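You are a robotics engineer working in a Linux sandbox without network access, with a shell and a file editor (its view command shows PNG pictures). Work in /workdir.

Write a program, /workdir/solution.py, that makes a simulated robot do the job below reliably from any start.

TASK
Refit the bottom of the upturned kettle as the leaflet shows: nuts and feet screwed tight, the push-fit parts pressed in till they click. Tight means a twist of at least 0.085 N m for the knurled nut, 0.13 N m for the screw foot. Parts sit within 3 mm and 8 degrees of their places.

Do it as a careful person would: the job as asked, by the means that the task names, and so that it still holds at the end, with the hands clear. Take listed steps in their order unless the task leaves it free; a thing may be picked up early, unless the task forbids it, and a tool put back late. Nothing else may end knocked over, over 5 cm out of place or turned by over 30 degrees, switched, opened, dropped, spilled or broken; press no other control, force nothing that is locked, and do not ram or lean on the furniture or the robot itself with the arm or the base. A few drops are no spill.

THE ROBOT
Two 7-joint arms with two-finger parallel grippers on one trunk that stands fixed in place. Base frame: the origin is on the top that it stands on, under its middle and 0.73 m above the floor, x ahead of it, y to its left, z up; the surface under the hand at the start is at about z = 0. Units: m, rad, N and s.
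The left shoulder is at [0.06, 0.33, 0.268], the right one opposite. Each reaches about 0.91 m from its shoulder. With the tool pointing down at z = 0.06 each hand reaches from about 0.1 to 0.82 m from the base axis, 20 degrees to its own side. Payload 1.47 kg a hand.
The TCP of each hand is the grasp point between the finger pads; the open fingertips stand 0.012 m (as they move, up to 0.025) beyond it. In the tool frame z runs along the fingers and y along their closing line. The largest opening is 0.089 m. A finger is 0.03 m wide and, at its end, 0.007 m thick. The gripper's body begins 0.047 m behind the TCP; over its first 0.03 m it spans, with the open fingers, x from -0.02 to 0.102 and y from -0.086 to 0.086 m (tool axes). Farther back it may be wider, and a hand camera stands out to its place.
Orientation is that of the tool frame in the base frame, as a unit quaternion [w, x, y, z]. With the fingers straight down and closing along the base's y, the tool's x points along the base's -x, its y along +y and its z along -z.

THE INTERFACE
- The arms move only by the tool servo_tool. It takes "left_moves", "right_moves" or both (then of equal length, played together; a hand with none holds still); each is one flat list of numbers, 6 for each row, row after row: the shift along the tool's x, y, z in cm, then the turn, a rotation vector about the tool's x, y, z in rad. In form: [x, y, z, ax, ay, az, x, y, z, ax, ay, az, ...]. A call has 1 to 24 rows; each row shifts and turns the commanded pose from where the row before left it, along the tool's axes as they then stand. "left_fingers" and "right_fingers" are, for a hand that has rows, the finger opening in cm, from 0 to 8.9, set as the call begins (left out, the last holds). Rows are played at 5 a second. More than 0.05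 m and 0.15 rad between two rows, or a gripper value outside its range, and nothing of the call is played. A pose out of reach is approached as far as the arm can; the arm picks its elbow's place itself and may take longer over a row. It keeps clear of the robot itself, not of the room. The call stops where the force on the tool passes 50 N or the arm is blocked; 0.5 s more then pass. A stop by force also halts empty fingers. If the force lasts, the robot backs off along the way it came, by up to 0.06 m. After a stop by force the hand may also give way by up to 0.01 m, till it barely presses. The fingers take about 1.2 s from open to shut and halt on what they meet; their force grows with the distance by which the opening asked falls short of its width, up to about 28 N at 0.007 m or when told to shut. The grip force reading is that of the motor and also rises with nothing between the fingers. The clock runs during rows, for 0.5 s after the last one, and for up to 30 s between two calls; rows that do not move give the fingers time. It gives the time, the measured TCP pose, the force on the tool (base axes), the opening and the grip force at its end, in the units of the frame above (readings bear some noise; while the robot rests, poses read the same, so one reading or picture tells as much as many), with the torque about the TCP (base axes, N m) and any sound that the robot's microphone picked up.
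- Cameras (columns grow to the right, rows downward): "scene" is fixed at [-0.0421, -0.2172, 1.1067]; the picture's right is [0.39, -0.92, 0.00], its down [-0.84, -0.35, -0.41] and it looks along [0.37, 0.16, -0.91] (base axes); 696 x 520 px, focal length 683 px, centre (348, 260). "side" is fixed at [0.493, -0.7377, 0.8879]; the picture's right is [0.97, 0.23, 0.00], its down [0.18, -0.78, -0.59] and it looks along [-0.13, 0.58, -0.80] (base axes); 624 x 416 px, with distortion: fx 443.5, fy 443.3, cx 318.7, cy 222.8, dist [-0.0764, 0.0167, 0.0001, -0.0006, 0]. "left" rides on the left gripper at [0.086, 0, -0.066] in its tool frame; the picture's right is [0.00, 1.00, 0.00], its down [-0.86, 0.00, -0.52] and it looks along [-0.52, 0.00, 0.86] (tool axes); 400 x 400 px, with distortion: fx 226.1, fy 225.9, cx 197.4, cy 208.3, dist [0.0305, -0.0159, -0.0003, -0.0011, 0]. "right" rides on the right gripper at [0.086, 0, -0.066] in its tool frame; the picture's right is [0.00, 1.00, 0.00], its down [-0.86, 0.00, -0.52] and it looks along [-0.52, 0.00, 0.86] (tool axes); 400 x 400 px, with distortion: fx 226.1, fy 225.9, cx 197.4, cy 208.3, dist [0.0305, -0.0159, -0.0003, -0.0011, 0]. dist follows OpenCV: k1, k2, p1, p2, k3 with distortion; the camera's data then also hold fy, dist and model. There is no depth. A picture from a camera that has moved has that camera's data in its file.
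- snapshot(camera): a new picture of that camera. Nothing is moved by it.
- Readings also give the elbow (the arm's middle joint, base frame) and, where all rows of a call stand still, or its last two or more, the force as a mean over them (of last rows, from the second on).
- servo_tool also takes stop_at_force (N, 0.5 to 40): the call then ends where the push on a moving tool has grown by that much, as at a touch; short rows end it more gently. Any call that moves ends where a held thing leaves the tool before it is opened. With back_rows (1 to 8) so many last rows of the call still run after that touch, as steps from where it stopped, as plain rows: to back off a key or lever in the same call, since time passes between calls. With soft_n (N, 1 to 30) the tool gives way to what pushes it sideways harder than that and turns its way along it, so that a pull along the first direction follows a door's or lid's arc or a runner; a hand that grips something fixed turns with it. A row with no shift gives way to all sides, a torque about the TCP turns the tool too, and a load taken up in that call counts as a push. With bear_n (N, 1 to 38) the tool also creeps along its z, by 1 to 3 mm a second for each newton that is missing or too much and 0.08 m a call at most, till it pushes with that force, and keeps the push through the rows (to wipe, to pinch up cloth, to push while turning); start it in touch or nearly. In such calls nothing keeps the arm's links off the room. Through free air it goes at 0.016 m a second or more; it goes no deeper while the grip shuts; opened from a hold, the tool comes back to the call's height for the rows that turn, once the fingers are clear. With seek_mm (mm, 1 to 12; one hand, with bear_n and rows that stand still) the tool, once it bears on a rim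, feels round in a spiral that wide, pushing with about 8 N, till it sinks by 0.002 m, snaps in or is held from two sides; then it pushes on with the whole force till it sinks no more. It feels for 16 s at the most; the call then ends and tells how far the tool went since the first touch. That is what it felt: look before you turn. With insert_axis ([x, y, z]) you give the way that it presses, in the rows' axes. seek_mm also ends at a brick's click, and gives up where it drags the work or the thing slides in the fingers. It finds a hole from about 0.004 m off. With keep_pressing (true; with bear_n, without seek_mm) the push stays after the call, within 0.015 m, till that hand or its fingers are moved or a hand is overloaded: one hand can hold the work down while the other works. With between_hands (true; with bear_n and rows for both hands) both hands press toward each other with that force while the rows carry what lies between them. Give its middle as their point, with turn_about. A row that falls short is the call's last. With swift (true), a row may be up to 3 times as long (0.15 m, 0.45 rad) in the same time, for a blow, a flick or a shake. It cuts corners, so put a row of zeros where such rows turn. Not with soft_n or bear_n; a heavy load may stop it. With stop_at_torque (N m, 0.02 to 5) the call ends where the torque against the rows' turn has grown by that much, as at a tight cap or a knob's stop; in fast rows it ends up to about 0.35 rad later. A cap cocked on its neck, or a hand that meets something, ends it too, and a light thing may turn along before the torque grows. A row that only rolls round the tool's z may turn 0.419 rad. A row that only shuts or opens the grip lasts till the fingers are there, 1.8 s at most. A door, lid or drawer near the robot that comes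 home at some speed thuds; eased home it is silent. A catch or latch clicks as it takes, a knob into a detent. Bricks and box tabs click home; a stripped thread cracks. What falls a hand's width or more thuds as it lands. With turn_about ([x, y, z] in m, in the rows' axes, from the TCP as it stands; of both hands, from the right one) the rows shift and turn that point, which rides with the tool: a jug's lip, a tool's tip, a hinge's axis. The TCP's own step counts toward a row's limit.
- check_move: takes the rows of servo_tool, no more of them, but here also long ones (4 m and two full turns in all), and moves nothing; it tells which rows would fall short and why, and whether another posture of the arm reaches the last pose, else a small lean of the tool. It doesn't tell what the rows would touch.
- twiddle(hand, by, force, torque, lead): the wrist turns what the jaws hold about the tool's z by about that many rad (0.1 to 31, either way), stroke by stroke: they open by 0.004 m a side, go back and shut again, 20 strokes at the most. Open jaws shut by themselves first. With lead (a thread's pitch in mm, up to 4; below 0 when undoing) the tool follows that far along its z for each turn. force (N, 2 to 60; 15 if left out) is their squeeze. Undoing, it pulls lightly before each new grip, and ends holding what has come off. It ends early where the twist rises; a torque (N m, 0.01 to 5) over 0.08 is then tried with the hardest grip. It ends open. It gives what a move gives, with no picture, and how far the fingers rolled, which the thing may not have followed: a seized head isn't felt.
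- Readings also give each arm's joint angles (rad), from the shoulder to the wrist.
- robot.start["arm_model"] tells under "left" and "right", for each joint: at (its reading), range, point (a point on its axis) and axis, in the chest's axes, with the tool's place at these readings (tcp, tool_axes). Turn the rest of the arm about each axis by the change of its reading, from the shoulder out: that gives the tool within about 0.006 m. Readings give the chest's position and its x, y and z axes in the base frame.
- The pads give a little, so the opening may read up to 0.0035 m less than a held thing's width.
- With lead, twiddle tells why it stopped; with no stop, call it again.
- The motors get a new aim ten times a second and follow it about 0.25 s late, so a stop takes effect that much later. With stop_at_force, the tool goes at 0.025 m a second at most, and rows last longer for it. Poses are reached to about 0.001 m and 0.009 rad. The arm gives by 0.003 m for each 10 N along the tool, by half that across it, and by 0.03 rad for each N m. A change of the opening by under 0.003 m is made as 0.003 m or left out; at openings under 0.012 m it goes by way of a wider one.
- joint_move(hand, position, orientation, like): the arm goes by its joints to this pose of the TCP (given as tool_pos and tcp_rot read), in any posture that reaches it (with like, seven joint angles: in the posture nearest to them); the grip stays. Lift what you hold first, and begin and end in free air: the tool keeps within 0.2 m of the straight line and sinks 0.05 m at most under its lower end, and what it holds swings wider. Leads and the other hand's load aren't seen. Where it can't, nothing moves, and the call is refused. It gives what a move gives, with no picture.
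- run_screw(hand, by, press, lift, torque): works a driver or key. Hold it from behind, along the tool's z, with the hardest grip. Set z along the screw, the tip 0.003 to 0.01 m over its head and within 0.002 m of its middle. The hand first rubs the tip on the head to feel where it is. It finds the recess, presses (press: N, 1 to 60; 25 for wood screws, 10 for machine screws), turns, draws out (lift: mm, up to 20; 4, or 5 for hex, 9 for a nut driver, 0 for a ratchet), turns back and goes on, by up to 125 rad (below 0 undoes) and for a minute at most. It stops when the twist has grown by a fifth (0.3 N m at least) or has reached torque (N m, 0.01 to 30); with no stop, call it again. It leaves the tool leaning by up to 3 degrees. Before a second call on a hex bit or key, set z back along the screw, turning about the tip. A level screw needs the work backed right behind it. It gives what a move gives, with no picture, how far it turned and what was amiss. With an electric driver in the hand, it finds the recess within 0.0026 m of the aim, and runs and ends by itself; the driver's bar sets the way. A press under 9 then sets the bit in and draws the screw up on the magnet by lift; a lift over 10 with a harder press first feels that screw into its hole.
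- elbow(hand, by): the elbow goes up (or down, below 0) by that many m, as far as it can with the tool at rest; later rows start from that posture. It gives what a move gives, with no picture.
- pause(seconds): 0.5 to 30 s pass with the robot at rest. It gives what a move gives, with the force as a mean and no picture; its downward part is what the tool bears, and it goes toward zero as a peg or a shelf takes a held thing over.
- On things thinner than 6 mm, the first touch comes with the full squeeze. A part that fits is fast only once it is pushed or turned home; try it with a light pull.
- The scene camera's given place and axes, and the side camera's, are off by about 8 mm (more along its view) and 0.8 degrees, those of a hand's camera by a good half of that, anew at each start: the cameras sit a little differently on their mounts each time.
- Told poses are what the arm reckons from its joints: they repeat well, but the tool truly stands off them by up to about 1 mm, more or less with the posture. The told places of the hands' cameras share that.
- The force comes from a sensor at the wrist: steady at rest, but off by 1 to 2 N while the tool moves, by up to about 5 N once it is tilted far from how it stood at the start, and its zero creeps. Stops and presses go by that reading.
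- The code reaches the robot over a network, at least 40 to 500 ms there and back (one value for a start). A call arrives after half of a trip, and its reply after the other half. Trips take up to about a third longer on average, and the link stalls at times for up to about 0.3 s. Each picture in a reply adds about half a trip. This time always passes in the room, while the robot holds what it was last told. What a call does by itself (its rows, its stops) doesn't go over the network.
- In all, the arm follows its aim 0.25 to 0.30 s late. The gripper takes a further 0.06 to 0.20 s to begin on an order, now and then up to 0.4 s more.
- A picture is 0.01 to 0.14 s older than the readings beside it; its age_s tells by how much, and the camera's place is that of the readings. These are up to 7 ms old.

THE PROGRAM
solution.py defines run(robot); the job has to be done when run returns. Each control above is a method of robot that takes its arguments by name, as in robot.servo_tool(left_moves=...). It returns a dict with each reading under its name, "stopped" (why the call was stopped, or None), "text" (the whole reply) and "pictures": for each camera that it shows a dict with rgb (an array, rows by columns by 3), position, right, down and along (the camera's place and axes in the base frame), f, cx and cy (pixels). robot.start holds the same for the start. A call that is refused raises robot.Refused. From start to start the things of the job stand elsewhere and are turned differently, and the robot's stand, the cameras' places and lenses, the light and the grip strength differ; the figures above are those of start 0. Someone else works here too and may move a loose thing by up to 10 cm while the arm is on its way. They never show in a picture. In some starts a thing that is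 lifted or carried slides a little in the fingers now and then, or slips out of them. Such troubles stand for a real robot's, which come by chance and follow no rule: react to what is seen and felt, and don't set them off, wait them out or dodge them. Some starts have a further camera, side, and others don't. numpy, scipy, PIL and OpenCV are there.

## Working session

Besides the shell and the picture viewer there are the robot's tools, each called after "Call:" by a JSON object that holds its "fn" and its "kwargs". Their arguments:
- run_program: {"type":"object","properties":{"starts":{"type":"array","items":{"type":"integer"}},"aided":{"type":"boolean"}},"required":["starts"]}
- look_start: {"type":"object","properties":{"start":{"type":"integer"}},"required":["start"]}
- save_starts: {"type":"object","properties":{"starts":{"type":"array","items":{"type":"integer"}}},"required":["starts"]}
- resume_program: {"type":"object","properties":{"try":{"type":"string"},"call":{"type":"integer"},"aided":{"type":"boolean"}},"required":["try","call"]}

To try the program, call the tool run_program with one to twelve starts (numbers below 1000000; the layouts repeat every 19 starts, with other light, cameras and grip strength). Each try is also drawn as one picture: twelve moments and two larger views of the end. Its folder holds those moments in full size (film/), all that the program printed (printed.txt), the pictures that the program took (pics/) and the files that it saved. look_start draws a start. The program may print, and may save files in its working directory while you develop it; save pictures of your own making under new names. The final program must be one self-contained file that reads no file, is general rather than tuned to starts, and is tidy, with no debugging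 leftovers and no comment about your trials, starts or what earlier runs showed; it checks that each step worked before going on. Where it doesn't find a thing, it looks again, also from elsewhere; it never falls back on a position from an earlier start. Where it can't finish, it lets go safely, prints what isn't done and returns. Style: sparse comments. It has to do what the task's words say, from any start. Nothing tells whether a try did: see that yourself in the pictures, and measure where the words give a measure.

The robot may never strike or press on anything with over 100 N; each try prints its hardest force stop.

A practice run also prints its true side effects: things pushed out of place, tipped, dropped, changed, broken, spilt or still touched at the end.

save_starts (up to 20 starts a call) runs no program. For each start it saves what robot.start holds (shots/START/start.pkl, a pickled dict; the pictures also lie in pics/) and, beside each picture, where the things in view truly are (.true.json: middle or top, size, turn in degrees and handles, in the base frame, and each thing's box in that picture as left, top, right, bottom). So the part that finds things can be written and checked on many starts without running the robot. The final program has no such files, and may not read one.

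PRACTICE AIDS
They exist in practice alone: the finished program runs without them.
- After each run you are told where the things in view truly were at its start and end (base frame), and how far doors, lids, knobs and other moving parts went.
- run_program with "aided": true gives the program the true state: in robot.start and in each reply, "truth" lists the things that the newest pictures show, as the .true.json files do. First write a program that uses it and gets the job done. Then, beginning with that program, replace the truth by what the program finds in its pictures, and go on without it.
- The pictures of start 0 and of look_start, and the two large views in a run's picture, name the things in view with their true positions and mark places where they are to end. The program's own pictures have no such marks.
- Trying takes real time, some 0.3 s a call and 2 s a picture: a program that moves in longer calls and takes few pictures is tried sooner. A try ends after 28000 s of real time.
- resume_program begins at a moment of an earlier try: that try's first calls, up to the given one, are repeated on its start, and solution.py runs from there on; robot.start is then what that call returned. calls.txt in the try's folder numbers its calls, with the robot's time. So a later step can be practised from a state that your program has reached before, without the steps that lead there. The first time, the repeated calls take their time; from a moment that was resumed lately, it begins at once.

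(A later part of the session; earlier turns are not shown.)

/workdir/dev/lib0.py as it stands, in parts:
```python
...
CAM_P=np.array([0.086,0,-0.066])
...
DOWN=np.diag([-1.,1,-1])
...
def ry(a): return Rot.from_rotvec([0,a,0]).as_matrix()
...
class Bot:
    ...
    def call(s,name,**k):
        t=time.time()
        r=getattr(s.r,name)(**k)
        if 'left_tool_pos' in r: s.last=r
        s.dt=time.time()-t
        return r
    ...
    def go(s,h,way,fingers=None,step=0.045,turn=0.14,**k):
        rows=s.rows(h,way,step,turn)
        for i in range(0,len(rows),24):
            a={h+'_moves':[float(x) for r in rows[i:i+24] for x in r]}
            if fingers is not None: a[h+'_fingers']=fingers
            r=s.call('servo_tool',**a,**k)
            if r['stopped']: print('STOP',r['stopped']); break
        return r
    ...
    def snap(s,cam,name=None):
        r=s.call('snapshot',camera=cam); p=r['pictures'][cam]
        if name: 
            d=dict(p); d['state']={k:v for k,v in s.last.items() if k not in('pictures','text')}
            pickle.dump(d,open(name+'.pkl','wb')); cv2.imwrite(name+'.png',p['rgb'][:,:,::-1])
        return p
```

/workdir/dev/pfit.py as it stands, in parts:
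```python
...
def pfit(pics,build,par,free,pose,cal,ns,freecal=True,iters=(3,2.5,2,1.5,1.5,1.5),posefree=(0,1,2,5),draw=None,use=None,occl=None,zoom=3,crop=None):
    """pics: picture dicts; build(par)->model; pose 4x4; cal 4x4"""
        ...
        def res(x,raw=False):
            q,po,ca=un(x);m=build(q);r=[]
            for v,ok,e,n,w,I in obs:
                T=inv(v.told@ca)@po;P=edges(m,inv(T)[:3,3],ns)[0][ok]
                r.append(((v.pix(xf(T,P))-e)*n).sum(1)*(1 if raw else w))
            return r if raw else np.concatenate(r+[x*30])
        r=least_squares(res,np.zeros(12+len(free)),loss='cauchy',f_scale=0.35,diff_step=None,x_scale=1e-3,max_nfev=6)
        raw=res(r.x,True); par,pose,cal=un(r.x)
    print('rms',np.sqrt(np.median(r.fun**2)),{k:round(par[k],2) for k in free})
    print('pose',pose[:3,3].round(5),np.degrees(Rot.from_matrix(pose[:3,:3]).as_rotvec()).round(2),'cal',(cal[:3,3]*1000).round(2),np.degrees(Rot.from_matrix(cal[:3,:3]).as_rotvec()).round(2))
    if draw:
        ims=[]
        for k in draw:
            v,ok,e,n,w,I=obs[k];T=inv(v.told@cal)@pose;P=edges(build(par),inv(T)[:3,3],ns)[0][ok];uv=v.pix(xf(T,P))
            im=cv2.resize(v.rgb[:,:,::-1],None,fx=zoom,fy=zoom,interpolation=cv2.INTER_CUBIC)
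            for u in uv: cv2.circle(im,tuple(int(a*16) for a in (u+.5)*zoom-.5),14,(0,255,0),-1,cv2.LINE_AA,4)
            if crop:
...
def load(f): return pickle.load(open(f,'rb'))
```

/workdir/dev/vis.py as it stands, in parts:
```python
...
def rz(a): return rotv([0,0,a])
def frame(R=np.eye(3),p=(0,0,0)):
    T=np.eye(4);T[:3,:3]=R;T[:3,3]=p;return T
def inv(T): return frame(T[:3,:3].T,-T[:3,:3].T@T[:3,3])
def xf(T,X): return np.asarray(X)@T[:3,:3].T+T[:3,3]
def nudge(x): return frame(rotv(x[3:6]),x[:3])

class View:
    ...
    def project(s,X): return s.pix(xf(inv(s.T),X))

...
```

View /tmp/a.png

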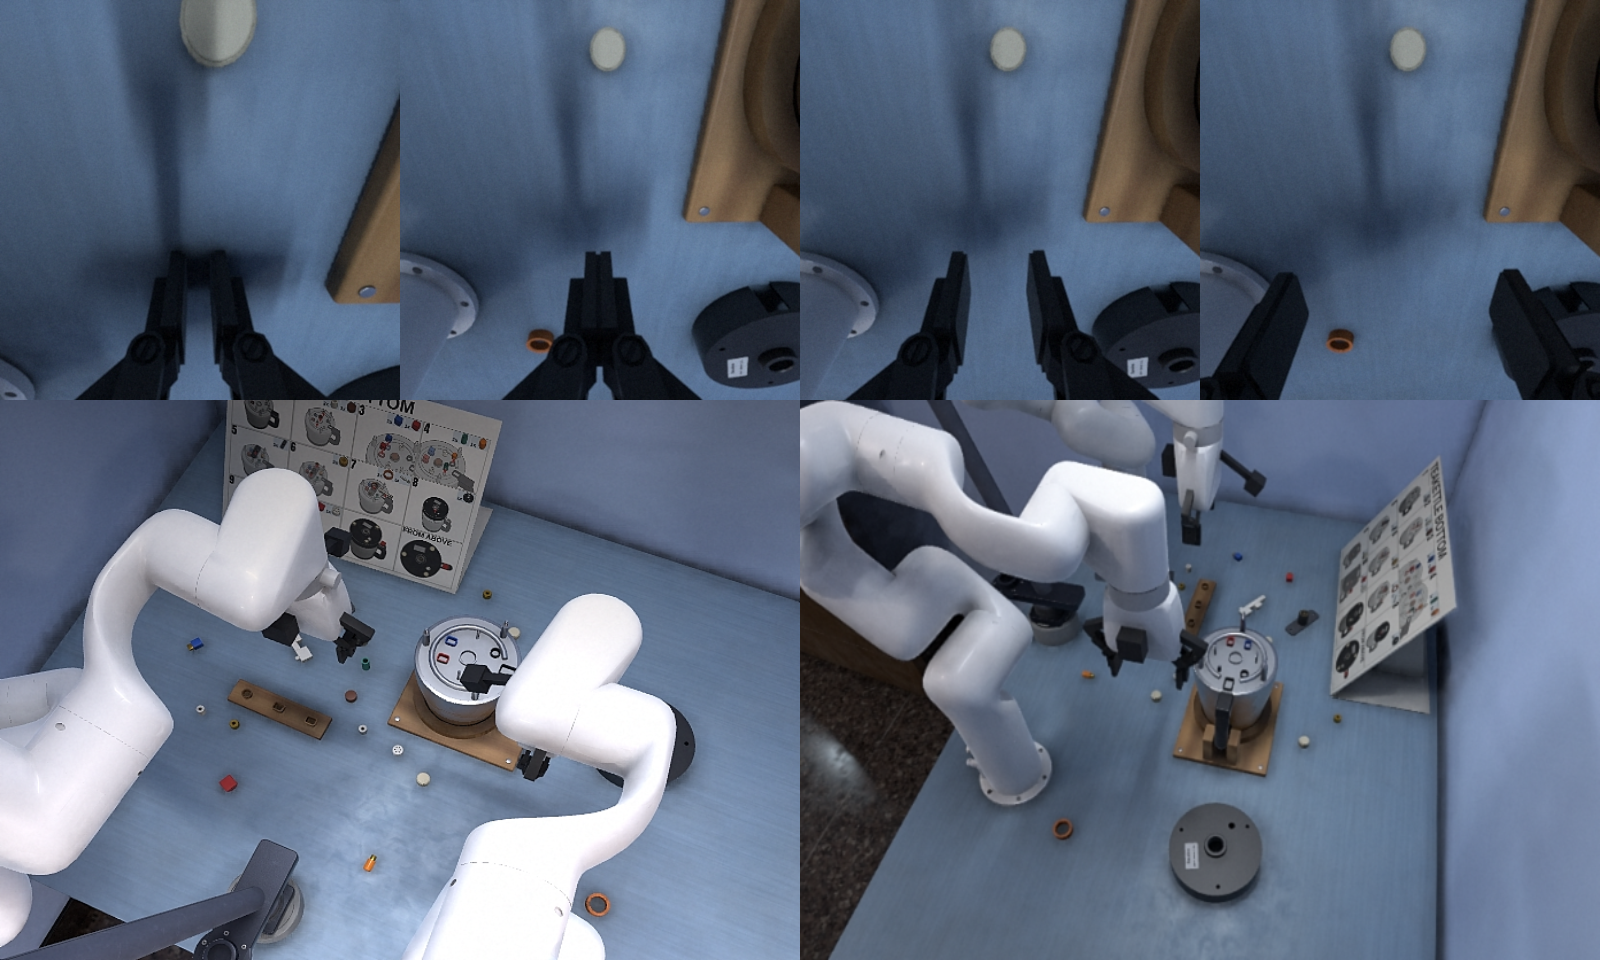

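```bash
cd /workdir/dev && cat > t3.py <<'E'
from pfit import *
import sys
P=[load(f'../runs/005_start0/ket{j}.pkl') for j in range(11)]
exec(open('t2.py').read().split('def build')[1].split('par,pose,cal=pfit')[0].join(['def build','']))
par,pose,cal=load('k0.pkl')
par.update(lh=5,ph=5,rh=5,ch=3,la=15,lb=11,lai=11,lbi=7,pd=13,pdi=9,cd=23,cdi=19)
cal=nudge(np.array([0,-0.007,0.003,0,0,0]))
from scipy.optimize import minimize
# coarse: maximise edge strength
par,pose,cal=pfit(P,build,par,[],pose,cal,ns,use=use,iters=(6,5,4,3,2))
par,pose,cal=pfit(P,build,par,list(par),pose,cal,ns,draw=[0,2,5,9],use=use,crop=280,iters=(2,1.5,1.5,1.5))
pickle.dump((par,pose,cal),open('k1.pkl','wb'))
print([round(float(np.median(np.abs(r))),2) for r in pfit.raw])
cv2.imwrite('/tmp/a.png',np.vstack([np.hstack(pfit.ims[:2]),np.hstack(pfit.ims[2:])]))
E
sed -i 's/{k:round(par\[k\],2) for k in free}/{k:round(float(par[k]),2) for k in free}/' pfit.py; time python3 t3.py
```

```text
rms 0.3155319543054046 {}
pose [ 0.40483 -0.12038  0.15475] [  0.     0.   -89.92] cal [-0.35 -6.15  2.99] [0.29 0.11 0.76]
rms 0.22160119398748301 {'D': 131.64, 'D2': 143.52, 'z2': -1.67, 'lu': -29.88, 'lv': 14.97, 'la': 15.44, 'lb': 11.63, 'lai': 11.07, 'lbi': 6.97, 'lh': 4.95, 'ru': 55.88, 'ra': 21.21, 'rb': 15.61, 'rai': 17.59, 'rbi': 11.16, 'rh': 5.81, 'pu': 30.94, 'pv': 20.93, 'pd': 13.56, 'pdi': 9.25, 'ph': 5.89, 'cd': 21.75, 'cdi': 18.42, 'ch': 2.79, 'su': 30.61, 'sv': -20.81, 'sd': 5.17, 'sh': 12.73, 'tv': 34.97, 'td': 3.6, 'th': 21.29, 'R': 60.94, 'Pd': 9.76, 'Ph': 31.55, 'Qd': 4.8, 'Qh': 43.13}
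pose [ 0.40485 -0.12038  0.15467] [  0.     0.   -89.98] cal [-0.32 -6.21  3.97] [0.27 0.11 0.81]
[0.39, 0.35, 0.25, 0.44, 0.28, 0.44, 0.27, 0.38, 0.47, 0.26, 0.48]
real	0m49.342s
user	0m53.586s
sys	0m0.169s
```

View /tmp/a.png

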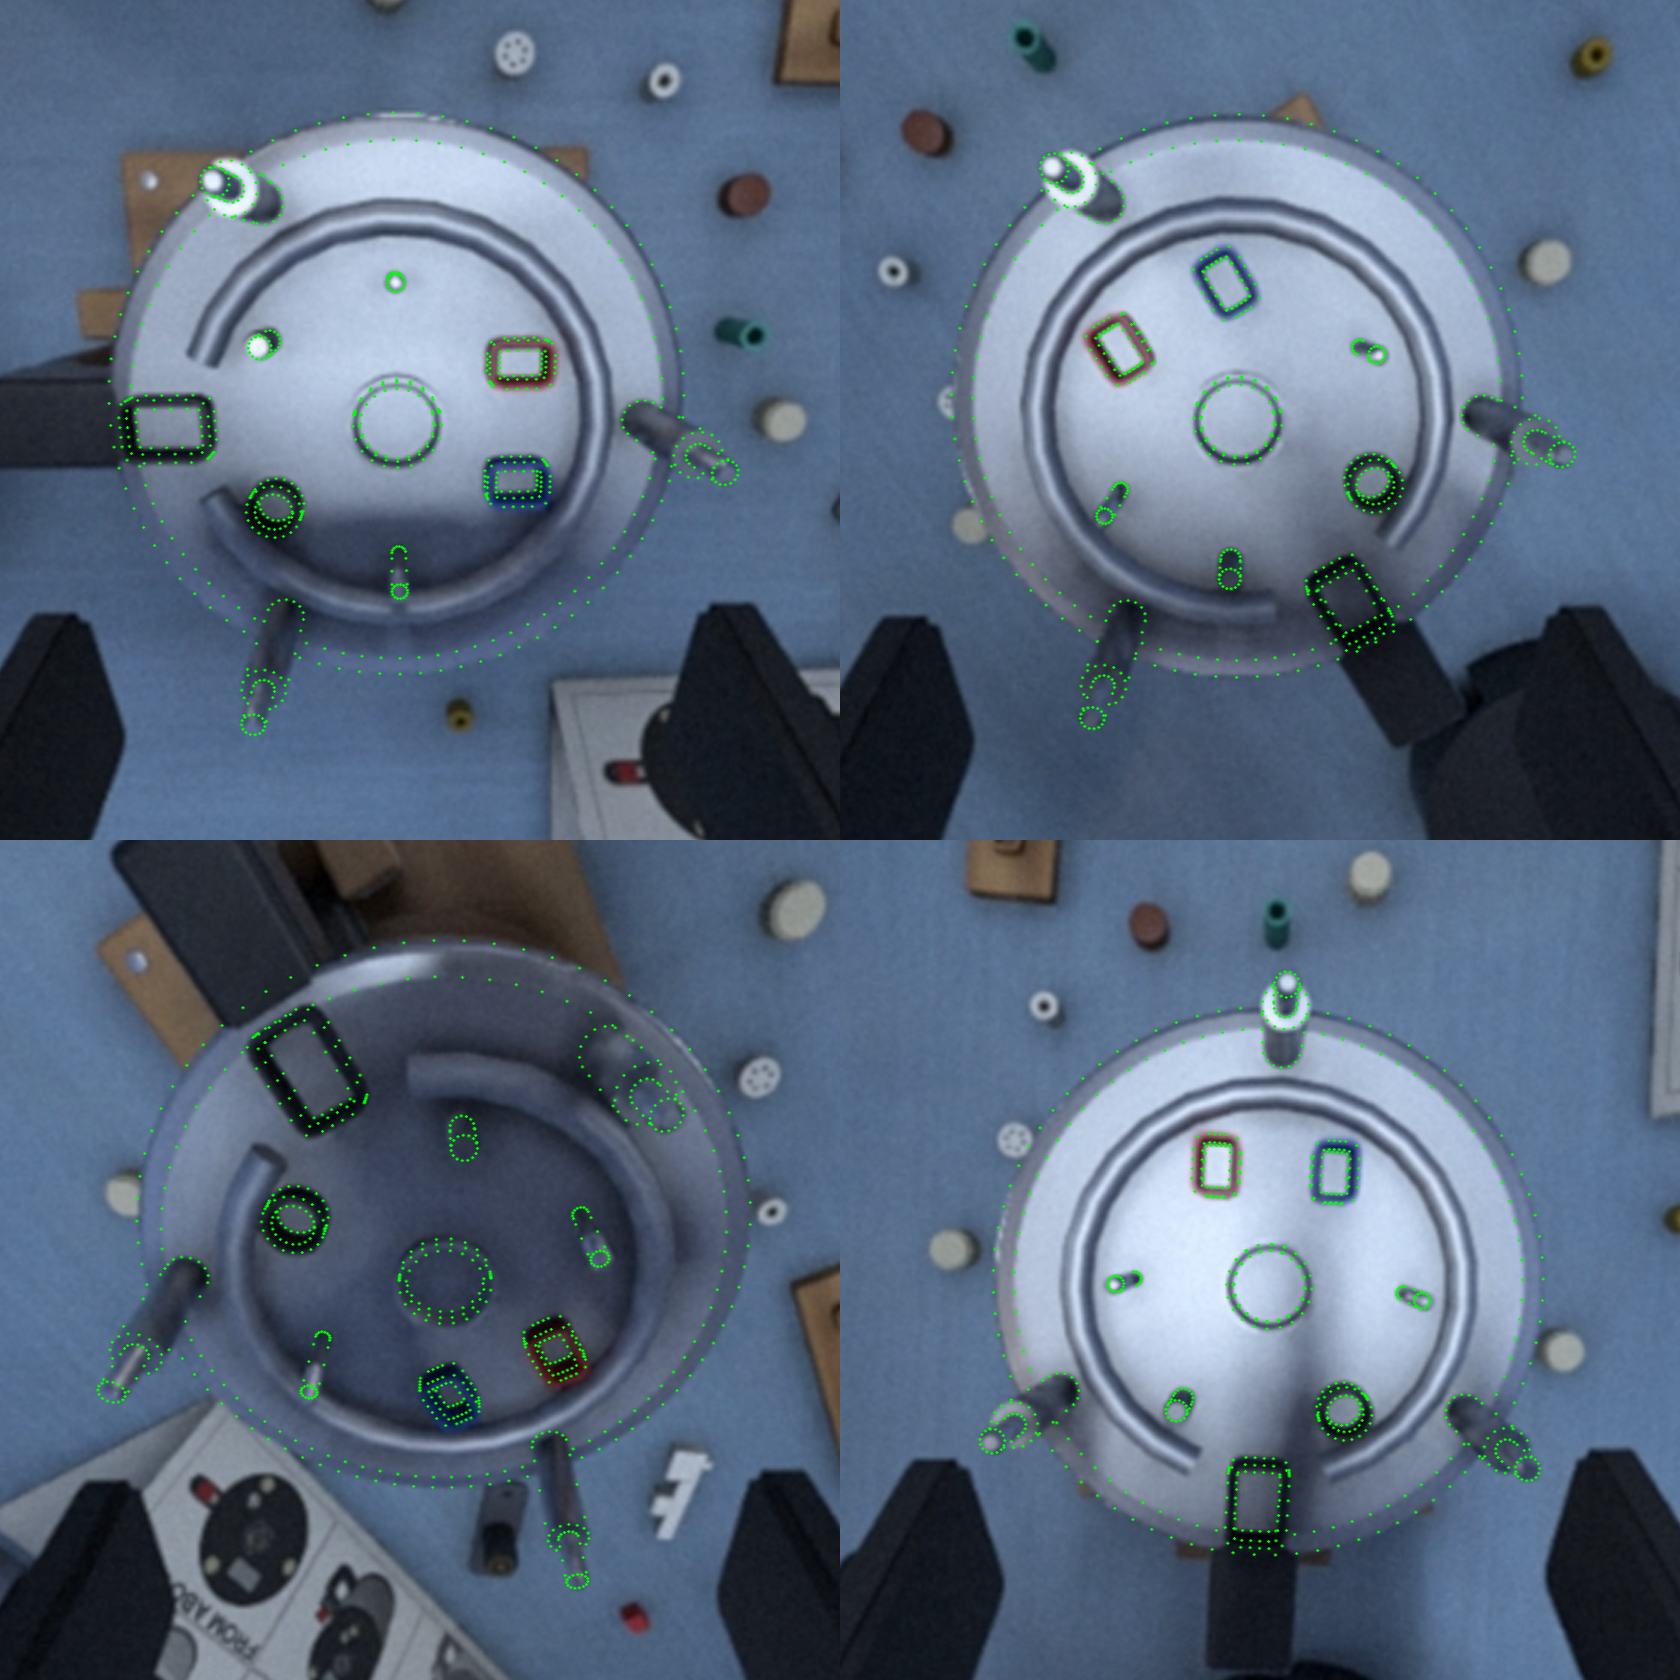

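```bash
cd /workdir
python3 - <<'E'
import pickle,numpy as np
from scipy.spatial.transform import Rotation as Rot
for i in list(range(19))+[19,27,22,1008,5003]:
    s=pickle.load(open(f'shots/{i}/start.pkl','rb'));o=''
    for h in('left','right'):
        q=s[h+'_tcp_rot'];R=Rot.from_quat([*q[1:],q[0]]).as_matrix();p=s['pictures'][h]
        o+=str((R.T@(p['position']-s[h+'_tool_pos'])*1000).round(1))+str((R.T@p['along']).round(3))+'  '
    print(i,o)
E
cat dev/lib0.py > solution.py; cat >> solution.py <<'E'
def quat(R):
    q=Rot.from_matrix(R).as_quat(); return [float(q[3]),*map(float,q[:3])]
def run(robot):
    b=Bot(robot)
    def st(h,t=''): print(t,b.last['time_s'],b.last[h+'_tool_pos'],b.last[h+'_joint angles'],b.last['stopped'])
    def jm(h,p,R,like=None):
        k={} if like is None else dict(like=like)
        try: r=b.call('joint_move',hand=h,position=[float(x) for x in p],orientation=quat(R),**k); st(h,'jm'); return r
        except robot.Refused as e: print('refused',e)
    def shot(h,n): b.call('pause',seconds=0.5); b.snap(h,n)
    def views(h,name,c,yaws,tilt=0.0,z=0.045,off=0.035):
        for j,yaw in enumerate(yaws):
            R=rz(yaw)@ry(tilt)@DOWN
            p=np.array([c[0],c[1],z])-R[:,0]*off*np.array([1,1,0])
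            p0,R0=b.pose(h); way=[]
            if j==0: way=[([p0[0],p0[1],max(p0[2],0.1)],R0),([p[0],p[1],max(p0[2],0.1)],R)]
            b.go(h,way+[(p,R)]); st(h); shot(h,f'{name}{j}')
    # gripper seen by the other hand
    R=rz(np.pi/2)@ry(-0.9)@DOWN
    jm('right',np.array([0.3,-0.2,0.36])-R@CAM_P,R,[0.3,-0.6,0,2.4,0,1,-2.5])
    for j,(yaw,w) in enumerate([(0,1.2),(np.pi/2,1.2),(np.pi/2,8.9),(np.pi,8.9)]):
        jm('left',[0.33,0.05,0.28],rz(yaw)@DOWN,[0,-0.5,0.6,2.2,0.3,1.4,-2.2+yaw])
        b.call('servo_tool',left_moves=[0]*6,left_fingers=w); shot('right',f'grip{j}')
    jm('left',[0.38,0.22,0.25],rz(1.5)@DOWN,[0,-0.5,0.3,2.2,0.3,1.4,-1])
    jm('right',[0.26,-0.1,0.25],rz(-np.pi)@DOWN,[0.6,-0.5,0.3,2.4,0.3,1.2,0.5]); shot('right','pole0')
    jm('right',[0.2,0.0,0.16],rz(-np.pi)@DOWN); shot('right','pole1')
    jm('right',[0.2,-0.12,0.14],rz(-np.pi-0.7)@DOWN); shot('right','pole2')
    views('right','pilot',[0.111,-0.103],[-2.4,-3.2,-4.0],z=0.035,off=0.03)
    views('right','vent',[0.28,-0.065],[0.0,-0.8,-1.4],z=0.035,off=0.03)
    b.go('right',[([0.25,-0.1,0.28],rz(-1.4)@DOWN)])
    jm('right',[0.434,-0.388,0.28],DOWN)
    views('right','cover',[0.434,-0.388],[0,-1.2,-2.4,-3.6,-4.8],z=0.11,off=0.03)
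    views('right','seal',[0.18,-0.408],[-3.14],z=0.08,off=0.1,tilt=-0.2)
    b.go('right',[([0.35,-0.35,0.28],rz(-3.14)@DOWN)])
    views('left','ctrl',[0.505,0.136],[1.5,0.7,0],z=0.06,off=0.0)
    views('left','pipe',[0.41,0.05],[0,0.5,-0.3],z=0.05,off=0.02)
    views('left','nut',[0.23,0.2],[2.4,3.2,4.0],z=0.04,off=0.04)
    b.go('left',[([0.36,0.2,0.25],rz(3)@DOWN)])
    jm('right',[0.25,-0.05,0.28],rz(-3.14)@DOWN)
    views('right','pad',[0.14,0.134],[-2.6,-3.4,-4.2],z=0.035,off=0.035)
E
```

```text
0 [ 86.5  -0.5 -66.8][-0.518 -0.001  0.856]  [ 85.3   0.3 -66.9][-0.518 -0.     0.856]  
1 [ 86.3  -0.6 -67. ][-0.517 -0.001  0.856]  [ 85.4   0.4 -66.9][-0.516 -0.001  0.856]  
2 [ 86.5  -0.3 -66.8][-0.518  0.     0.855]  [ 85.4   0.3 -67. ][-0.517 -0.     0.856]  
3 [ 86.7  -0.5 -66.8][-0.515 -0.001  0.857]  [ 85.4   0.3 -66.9][-0.516 -0.002  0.857]  
4 [ 86.5  -0.5 -66.4][-0.516 -0.     0.856]  [ 85.5   0.2 -66.9][-0.516 -0.     0.857]  
5 [ 86.4  -0.3 -66.9][-0.516  0.     0.856]  [ 85.3   0.4 -67. ][-0.517  0.     0.856]  
6 [ 86.3  -0.3 -66.9][-0.518  0.     0.856]  [ 85.3   0.5 -66.9][-0.518  0.     0.855]  
7 [ 86.7  -0.7 -66.6][-0.516  0.001  0.856]  [ 85.2   0.2 -66.8][-0.517  0.002  0.856]  
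8 [ 86.8  -0.4 -66.6][-0.517 -0.     0.856]  [ 85.5   0.3 -67.2][-0.517  0.     0.856]  
9 [ 86.6  -0.5 -66.5][-0.516  0.002  0.856]  [ 85.5   0.3 -66.6][-0.518  0.001  0.856]  
10 [ 86.3  -0.6 -66.7][-0.516 -0.     0.856]  [ 85.3   0.4 -67. ][-0.516 -0.001  0.856]  
11 [ 86.7  -0.7 -66.6][-0.517 -0.001  0.856]  [ 85.6   0.4 -67.1][-0.517 -0.001  0.856]  
12 [ 85.7  -0.6 -65.2][-0.517 -0.     0.856]  [ 85.3   0.4 -66.9][-0.518 -0.     0.856]  
13 [ 86.9  -0.7 -66.4][-0.518  0.001  0.855]  [ 85.2   0.4 -66.8][-0.517  0.     0.856]  
14 [ 85.7  -0.7 -64.8][-0.517 -0.001  0.856]  [ 85.4  -0.  -67. ][-0.517 -0.     0.856]  
15 [ 86.6  -0.5 -66.7][-0.517 -0.001  0.856]  [ 85.3   0.3 -67.1][-0.516 -0.001  0.857]  
16 [ 86.4  -0.4 -66.5][-0.517  0.     0.856]  [ 85.4   0.1 -67. ][-0.516 -0.001  0.856]  
17 [ 86.4  -0.6 -66.6][-0.517 -0.003  0.856]  [ 85.2   0.4 -66.9][-0.516 -0.002  0.856]  
18 [ 86.5  -0.5 -66.6][-0.518  0.002  0.855]  [ 85.1   0.5 -66.8][-0.517  0.002  0.856]  
19 [ 86.4  -0.6 -66.9][-0.518  0.     0.856]  [ 85.2   0.4 -66.9][-0.517  0.001  0.856]  
27 [ 86.6  -0.6 -66.6][-0.519  0.     0.855]  [ 85.2   0.4 -67. ][-0.52  -0.002  0.854]  
22 [ 86.5  -0.5 -66.9][-0.518 -0.001  0.856]  [ 85.5   0.2 -67.1][-0.518 -0.001  0.855]  
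1008 [ 86.5  -0.8 -66.9][-0.518 -0.001  0.855]  [ 85.3   0.3 -67. ][-0.518 -0.     0.856]  
5003 [ 86.3  -0.5 -66.8][-0.517 -0.     0.856]  [ 85.2   0.3 -67.1][-0.518  0.     0.856]  
```

Call:
{"fn": "run_program", "kwargs": {"starts": [0]}}

```text
start 0: the program ran to its end; ended at 135 s after 104 calls; force stops 4, the hardest at 65 N; side effects: none; picture: runs/006_start0/film.png
truly, at the start (base frame, m): thermal cut-out middle [0.341, 0.034, 0.007], turned 96.0 degrees; kettle control middle [0.505, 0.136, 0.015], turned -36.0 degrees; ceramic spacer middle [0.23, 0.23, 0.007], turned 144.0 degrees; ceramic spacer middle [0.296, -0.007, 0.007], turned 106.0 degrees; steam pipe middle [0.4, 0.036, 0.013], turned -5.0 degrees; coupler seal middle [0.18, -0.408, 0.006], turned -16.0 degrees; bottom cover middle [0.434, -0.388, 0.022], turned 106.0 degrees; knurled nut middle [0.601, -0.087, 0.006], turned -82.0 degrees; knurled nut middle [0.229, 0.173, 0.006], turned 2.0 degrees; red link middle [0.459, 0.261, 0.006], turned 6.0 degrees; blue link middle [0.329, 0.298, 0.006], turned 57.0 degrees; pilot light middle [0.111, -0.103, 0.006], turned 177.0 degrees; switch arm middle [0.394, 0.155, 0.005], turned -126.0 degrees; switch paddle middle [0.14, 0.134, 0.006], turned 155.0 degrees; screw foot middle [0.442, 0.061, 0.007], turned 136.0 degrees; screw foot middle [0.546, -0.153, 0.007], turned -35.0 degrees
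truly, at the end (base frame, m): kettle control middle [0.505, 0.136, 0.015], turned -36.0 degrees; ceramic spacer middle [0.23, 0.23, 0.007], turned 144.0 degrees; ceramic spacer middle [0.296, -0.007, 0.007], turned 106.0 degrees; coupler seal middle [0.18, -0.408, 0.006], turned -16.0 degrees; bottom cover middle [0.434, -0.388, 0.022], turned 106.0 degrees; knurled nut middle [0.601, -0.087, 0.006], turned -82.0 degrees; knurled nut middle [0.229, 0.173, 0.006], turned 2.0 degrees; red link middle [0.459, 0.261, 0.006], turned 6.0 degrees; blue link middle [0.329, 0.298, 0.006], turned 57.0 degrees; pilot light middle [0.111, -0.103, 0.006], turned 177.0 degrees; switch arm middle [0.394, 0.155, 0.005], turned -126.0 degrees; switch paddle middle [0.14, 0.134, 0.006], turned 155.0 degrees; screw foot middle [0.442, 0.061, 0.007], turned 136.0 degrees; screw foot middle [0.546, -0.153, 0.007], turned -35.0 degrees; screw foot middle [0.257, -0.121, 0.007], turned 26.0 degrees; vent cap middle [0.285, -0.068, 0.007], turned 108.0 degrees
55, 1.047, 1.318, 3.0] stopped in row 3 (right hand): the force on the tool passed its limit at 59 N (the readings are from after the stop); the commanded pose is now the measured one
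STOP stopped in row 3 (right hand): the force on the tool passed its limit at 53 N (the readings are from after the stop); the commanded pose is now the measured one
 66.1 [0.3361, -0.1339, 0.1262] [-0.81, -1.216, 1.264, 2.553, 1.131, 1.435, 3.03] stopped in row 3 (right hand): the force on the tool passed its limit at 53 N (the readings are from after the stop); the commanded pose is now the measured one
 72.2 [0.4057, -0.3759, 0.1094] [-1.148, -0.375, 1.037, 2.613, 0.461, 0.792, -0.017] None
 75.9 [0.437, -0.3589, 0.1095] [-1.447, -0.496, 1.365, 2.499, 0.653, 0.871, 1.089] None
 81.3 [0.1516, -0.398, 0.1082] [-0.023, -1.511, -0.639, 3.161, -0.611, 1.653, 0.311] None
 87.8 [0.5054, 0.136, 0.0592] [0.38, 0.314, 0.031, 2.173, -0.016, 0.656, -1.22] None
 91.0 [0.5054, 0.1365, 0.0604] [0.25, 0.312, 0.162, 2.176, -0.087, 0.656, -1.965] None
 94.1 [0.504, 0.1364, 0.06] [0.129, 0.321, 0.284, 2.175, -0.145, 0.665, -2.63] None
 97.2 [0.4299, 0.0495, 0.0505] [0.318, 0.29, 0.325, 2.265, -0.148, 0.604, -2.393] None
 100.0 [0.4273, 0.0598, 0.0501] [0.379, 0.264, 0.251, 2.295, -0.117, 0.593, -1.915] None
 103.0 [0.4299, 0.0438, 0.0502] [0.269, 0.309, 0.389, 2.248, -0.202, 0.616, -2.641] None
STOP stopped in row 18 (left hand): the arm was blocked (forearm on something outside); the commanded pose is now the measured one
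 109.9 [0.2709, 0.1689, 0.0972] [0.737, -0.497, -0.091, 2.915, -0.077, 0.731, -0.899] stopped in row 18 (left hand): the arm was blocked (forearm on something outside); the commanded pose is now the measured one
STOP stopped in row 1 (left hand): the arm was blocked (forearm on something outside); the commanded pose is now the measured one
 112.2 [0.2719, 0.1712, 0.0968] [0.815, -0.499, -0.188, 2.913, -0.154, 0.738, -0.841] stopped in row 1 (left hand): the arm was blocked (forearm on something outside); the commanded pose is now the measured one
 117.8 [0.2041, 0.1689, 0.0395] [0.555, -0.504, 0.445, 3.119, 0.435, 0.527, 1.429] None
jm 123.7 [0.2503, -0.0503, 0.2797] [0.862, -0.48, 0.091, 2.344, 0.045, 1.276, 0.929] None
 126.8 [0.1099, 0.1159, 0.0352] [1.082, 0.297, 0.367, 2.32, -0.199, 0.557, 1.061] None
 130.1 [0.106, 0.143, 0.0353] [1.246, 0.351, 0.225, 2.22, -0.143, 0.586, 1.838] None
 133.4 [0.1229, 0.1644, 0.0348] [1.4, 0.4, 0.044, 2.133, -0.023, 0.609, 2.519] None
```

```bash
cd /workdir/runs/006_start0; head -24 printed.txt | cut -c1-220; cd ../../dev; cat > t4.py <<'E'
from pfit import *
par,pose,cal=load('k1.pkl')
D='../runs/006_start0/'
ims=[]
for j in range(4):
    p=load(D+f'grip{j}.pkl'); v=View(p,cal); s=p['state']; q=s['left_tcp_rot']; T=frame(Rot.from_quat([*q[1:],q[0]]).as_matrix(),s['left_tool_pos'])
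    r=0.0005; a=np.arange(-0.11,0.13,r); z=np.arange(-0.24,0.04,r); A,Z=np.meshgrid(a,z)
    X=np.stack([A,0*A,Z],-1) if j in(0,3) else np.stack([0*A,A,Z],-1)
    uv=v.project(xf(T,X)).astype(np.float32)
    im=cv2.remap(v.rgb[:,:,::-1].copy(),uv[...,0],uv[...,1],cv2.INTER_CUBIC)
    im=(255*(im/255.)**0.6).astype(np.uint8)
    for x in np.arange(-0.1,0.13,0.02): cv2.line(im,(int((x+0.11)/r),0),(int((x+0.11)/r),999),(0,255,255) if abs(x)<1e-6 else (0,160,0),1); cv2.putText(im,f'{x*1000:.0f}',(int((x+0.11)/r),555),0,0.4,(0,0,255))
    for x in np.arange(-0.24,0.04,0.02): cv2.line(im,(0,int((x+0.24)/r)),(999,int((x+0.24)/r)),(0,255,255) if abs(x)<1e-6 else (0,160,0),1); cv2.putText(im,f'{x*1000:.0f}',(0,int((x+0.24)/r)),0,0.4,(0,0,255))
    ims.append(im); print(xf(inv(T),v.T[:3,3]))
top=np.hstack(ims)
bot=np.hstack([cv2.resize(cv2.imread(D+n+'.png'),(480,480)) for n in('grip0','pole0','pole1','pole2')])
cv2.imwrite('/tmp/a.png',np.vstack([top,(255*(bot/255.)**0.7).astype(np.uint8)]))
def c(n,x=100,y=90,w=200,s=1.6):
    im=cv2.imread(D+n+'.png')[y:y+w,x:x+w]
    return cv2.resize(im,(320,320),interpolation=cv2.INTER_CUBIC)
L=[c(f'pilot{j}') for j in range(3)]+[c(f'pad{j}') for j in range(3)]+[c(f'ctrl{j}',w=220) for j in range(3)]+[c(f'pipe{j}') for j in range(3)]+[c(f'cover{j}',30,30,340) for j in (3,4)]+[c('seal0',0,0,400),c('nut2'),c('vent0',0,0,400),c('vent1',0,0,400)]
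cv2.imwrite('/tmp/b.png',np.vstack([np.hstack(L[i:i+6]) for i in(0,6,12)]))
E
python3 t4.py
```

```text
jm 4.0 [0.3002, -0.0955, 0.3864] [0.407, -0.295, -0.248, 2.169, -2.264, -1.234, -1.705] None
jm 5.5 [0.3299, 0.0499, 0.2802] [0.164, -0.36, 0.557, 2.192, 0.194, 1.264, -2.51] None
jm 11.5 [0.3299, 0.0497, 0.2799] [0.274, -0.339, 0.463, 2.196, 0.157, 1.255, -0.908] None
jm 14.4 [0.33, 0.0498, 0.28] [0.274, -0.339, 0.463, 2.194, 0.157, 1.255, -0.909] None
jm 20.8 [0.3298, 0.0498, 0.2797] [0.213, -0.349, 0.513, 2.194, 0.18, 1.258, 0.646] None
jm 25.9 [0.3797, 0.2201, 0.2496] [0.361, -0.464, -0.026, 2.421, -0.012, 1.185, -1.299] None
jm 30.0 [0.2592, -0.0998, 0.2497] [0.475, -0.625, 0.316, 2.505, 0.192, 1.244, 0.674] None
jm 32.5 [0.1996, -0.0002, 0.1598] [0.675, -0.318, 0.487, 2.536, 0.18, 0.901, 1.031] None
jm 35.3 [0.1996, -0.1203, 0.1397] [0.588, -0.744, 0.424, 2.887, 0.339, 0.977, 1.419] None
 40.2 [0.0886, -0.1237, 0.0358] [1.197, -0.517, 0.393, 3.149, 0.4, 0.511, 0.445] None
 43.3 [0.0815, -0.101, 0.0355] [1.044, -0.428, 0.611, 3.067, 0.538, 0.494, 1.187] None
 46.5 [0.0912, -0.0803, 0.0337] [0.806, -0.36, 0.812, 2.986, 0.586, 0.482, 1.913] None
 52.2 [0.3044, -0.0662, 0.0999] [-0.67, -1.143, 1.389, 2.506, 1.169, 1.33, 3.06] None
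 54.4 [0.3041, -0.0664, 0.1002] [-0.668, -1.14, 1.388, 2.508, 1.166, 1.326, 3.058] None
 56.6 [0.3041, -0.0664, 0.1002] [-0.668, -1.14, 1.388, 2.508, 1.166, 1.326, 3.058] None
jm 59.9 [0.3272, -0.0837, 0.1292] [-0.742, -1.056, 1.309, 2.47, 1.066, 1.346, 2.991] stopped (right hand): the force on the tool passed its limit at 60 N (the readings are from after the stop); the commanded pose is now 
STOP stopped in row 4 (right hand): the force on the tool passed its limit at 65 N (the readings are from after the stop); the commanded pose is now the measured one
 61.2 [0.3298, -0.105, 0.1289] [-0.744, -1.051, 1.283, 2.51, 1.051, 1.333, 2.951] stopped in row 4 (right hand): the force on the tool passed its limit at 65 N (the readings are from after the stop); the commanded pose i
STOP stopped in row 3 (right hand): the force on the tool passed its limit at 59 N (the readings are from after the stop); the commanded pose is now the measured one
 63.7 [0.3394, -0.135, 0.1254] [-0.787, -1.059, 1.271, 2.55, 1.047, 1.318, 3.0] stopped in row 3 (right hand): the force on the tool passed its limit at 59 N (the readings are from after the stop); the commanded pose is 
STOP stopped in row 3 (right hand): the force on the tool passed its limit at 53 N (the readings are from after the stop); the commanded pose is now the measured one
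 66.1 [0.3361, -0.1339, 0.1262] [-0.81, -1.216, 1.264, 2.553, 1.131, 1.435, 3.03] stopped in row 3 (right hand): the force on the tool passed its limit at 53 N (the readings are from after the stop); the commanded pose i
 72.2 [0.4057, -0.3759, 0.1094] [-1.148, -0.375, 1.037, 2.613, 0.461, 0.792, -0.017] None
 75.9 [0.437, -0.3589, 0.1095] [-1.447, -0.496, 1.365, 2.499, 0.653, 0.871, 1.089] None
[ 0.02968506 -0.24734705 -0.07455353]
[ 0.24763974  0.028989   -0.07452978]
[ 0.24763974  0.02898838 -0.07472978]
[-0.0296888   0.24820591 -0.07433352]
```

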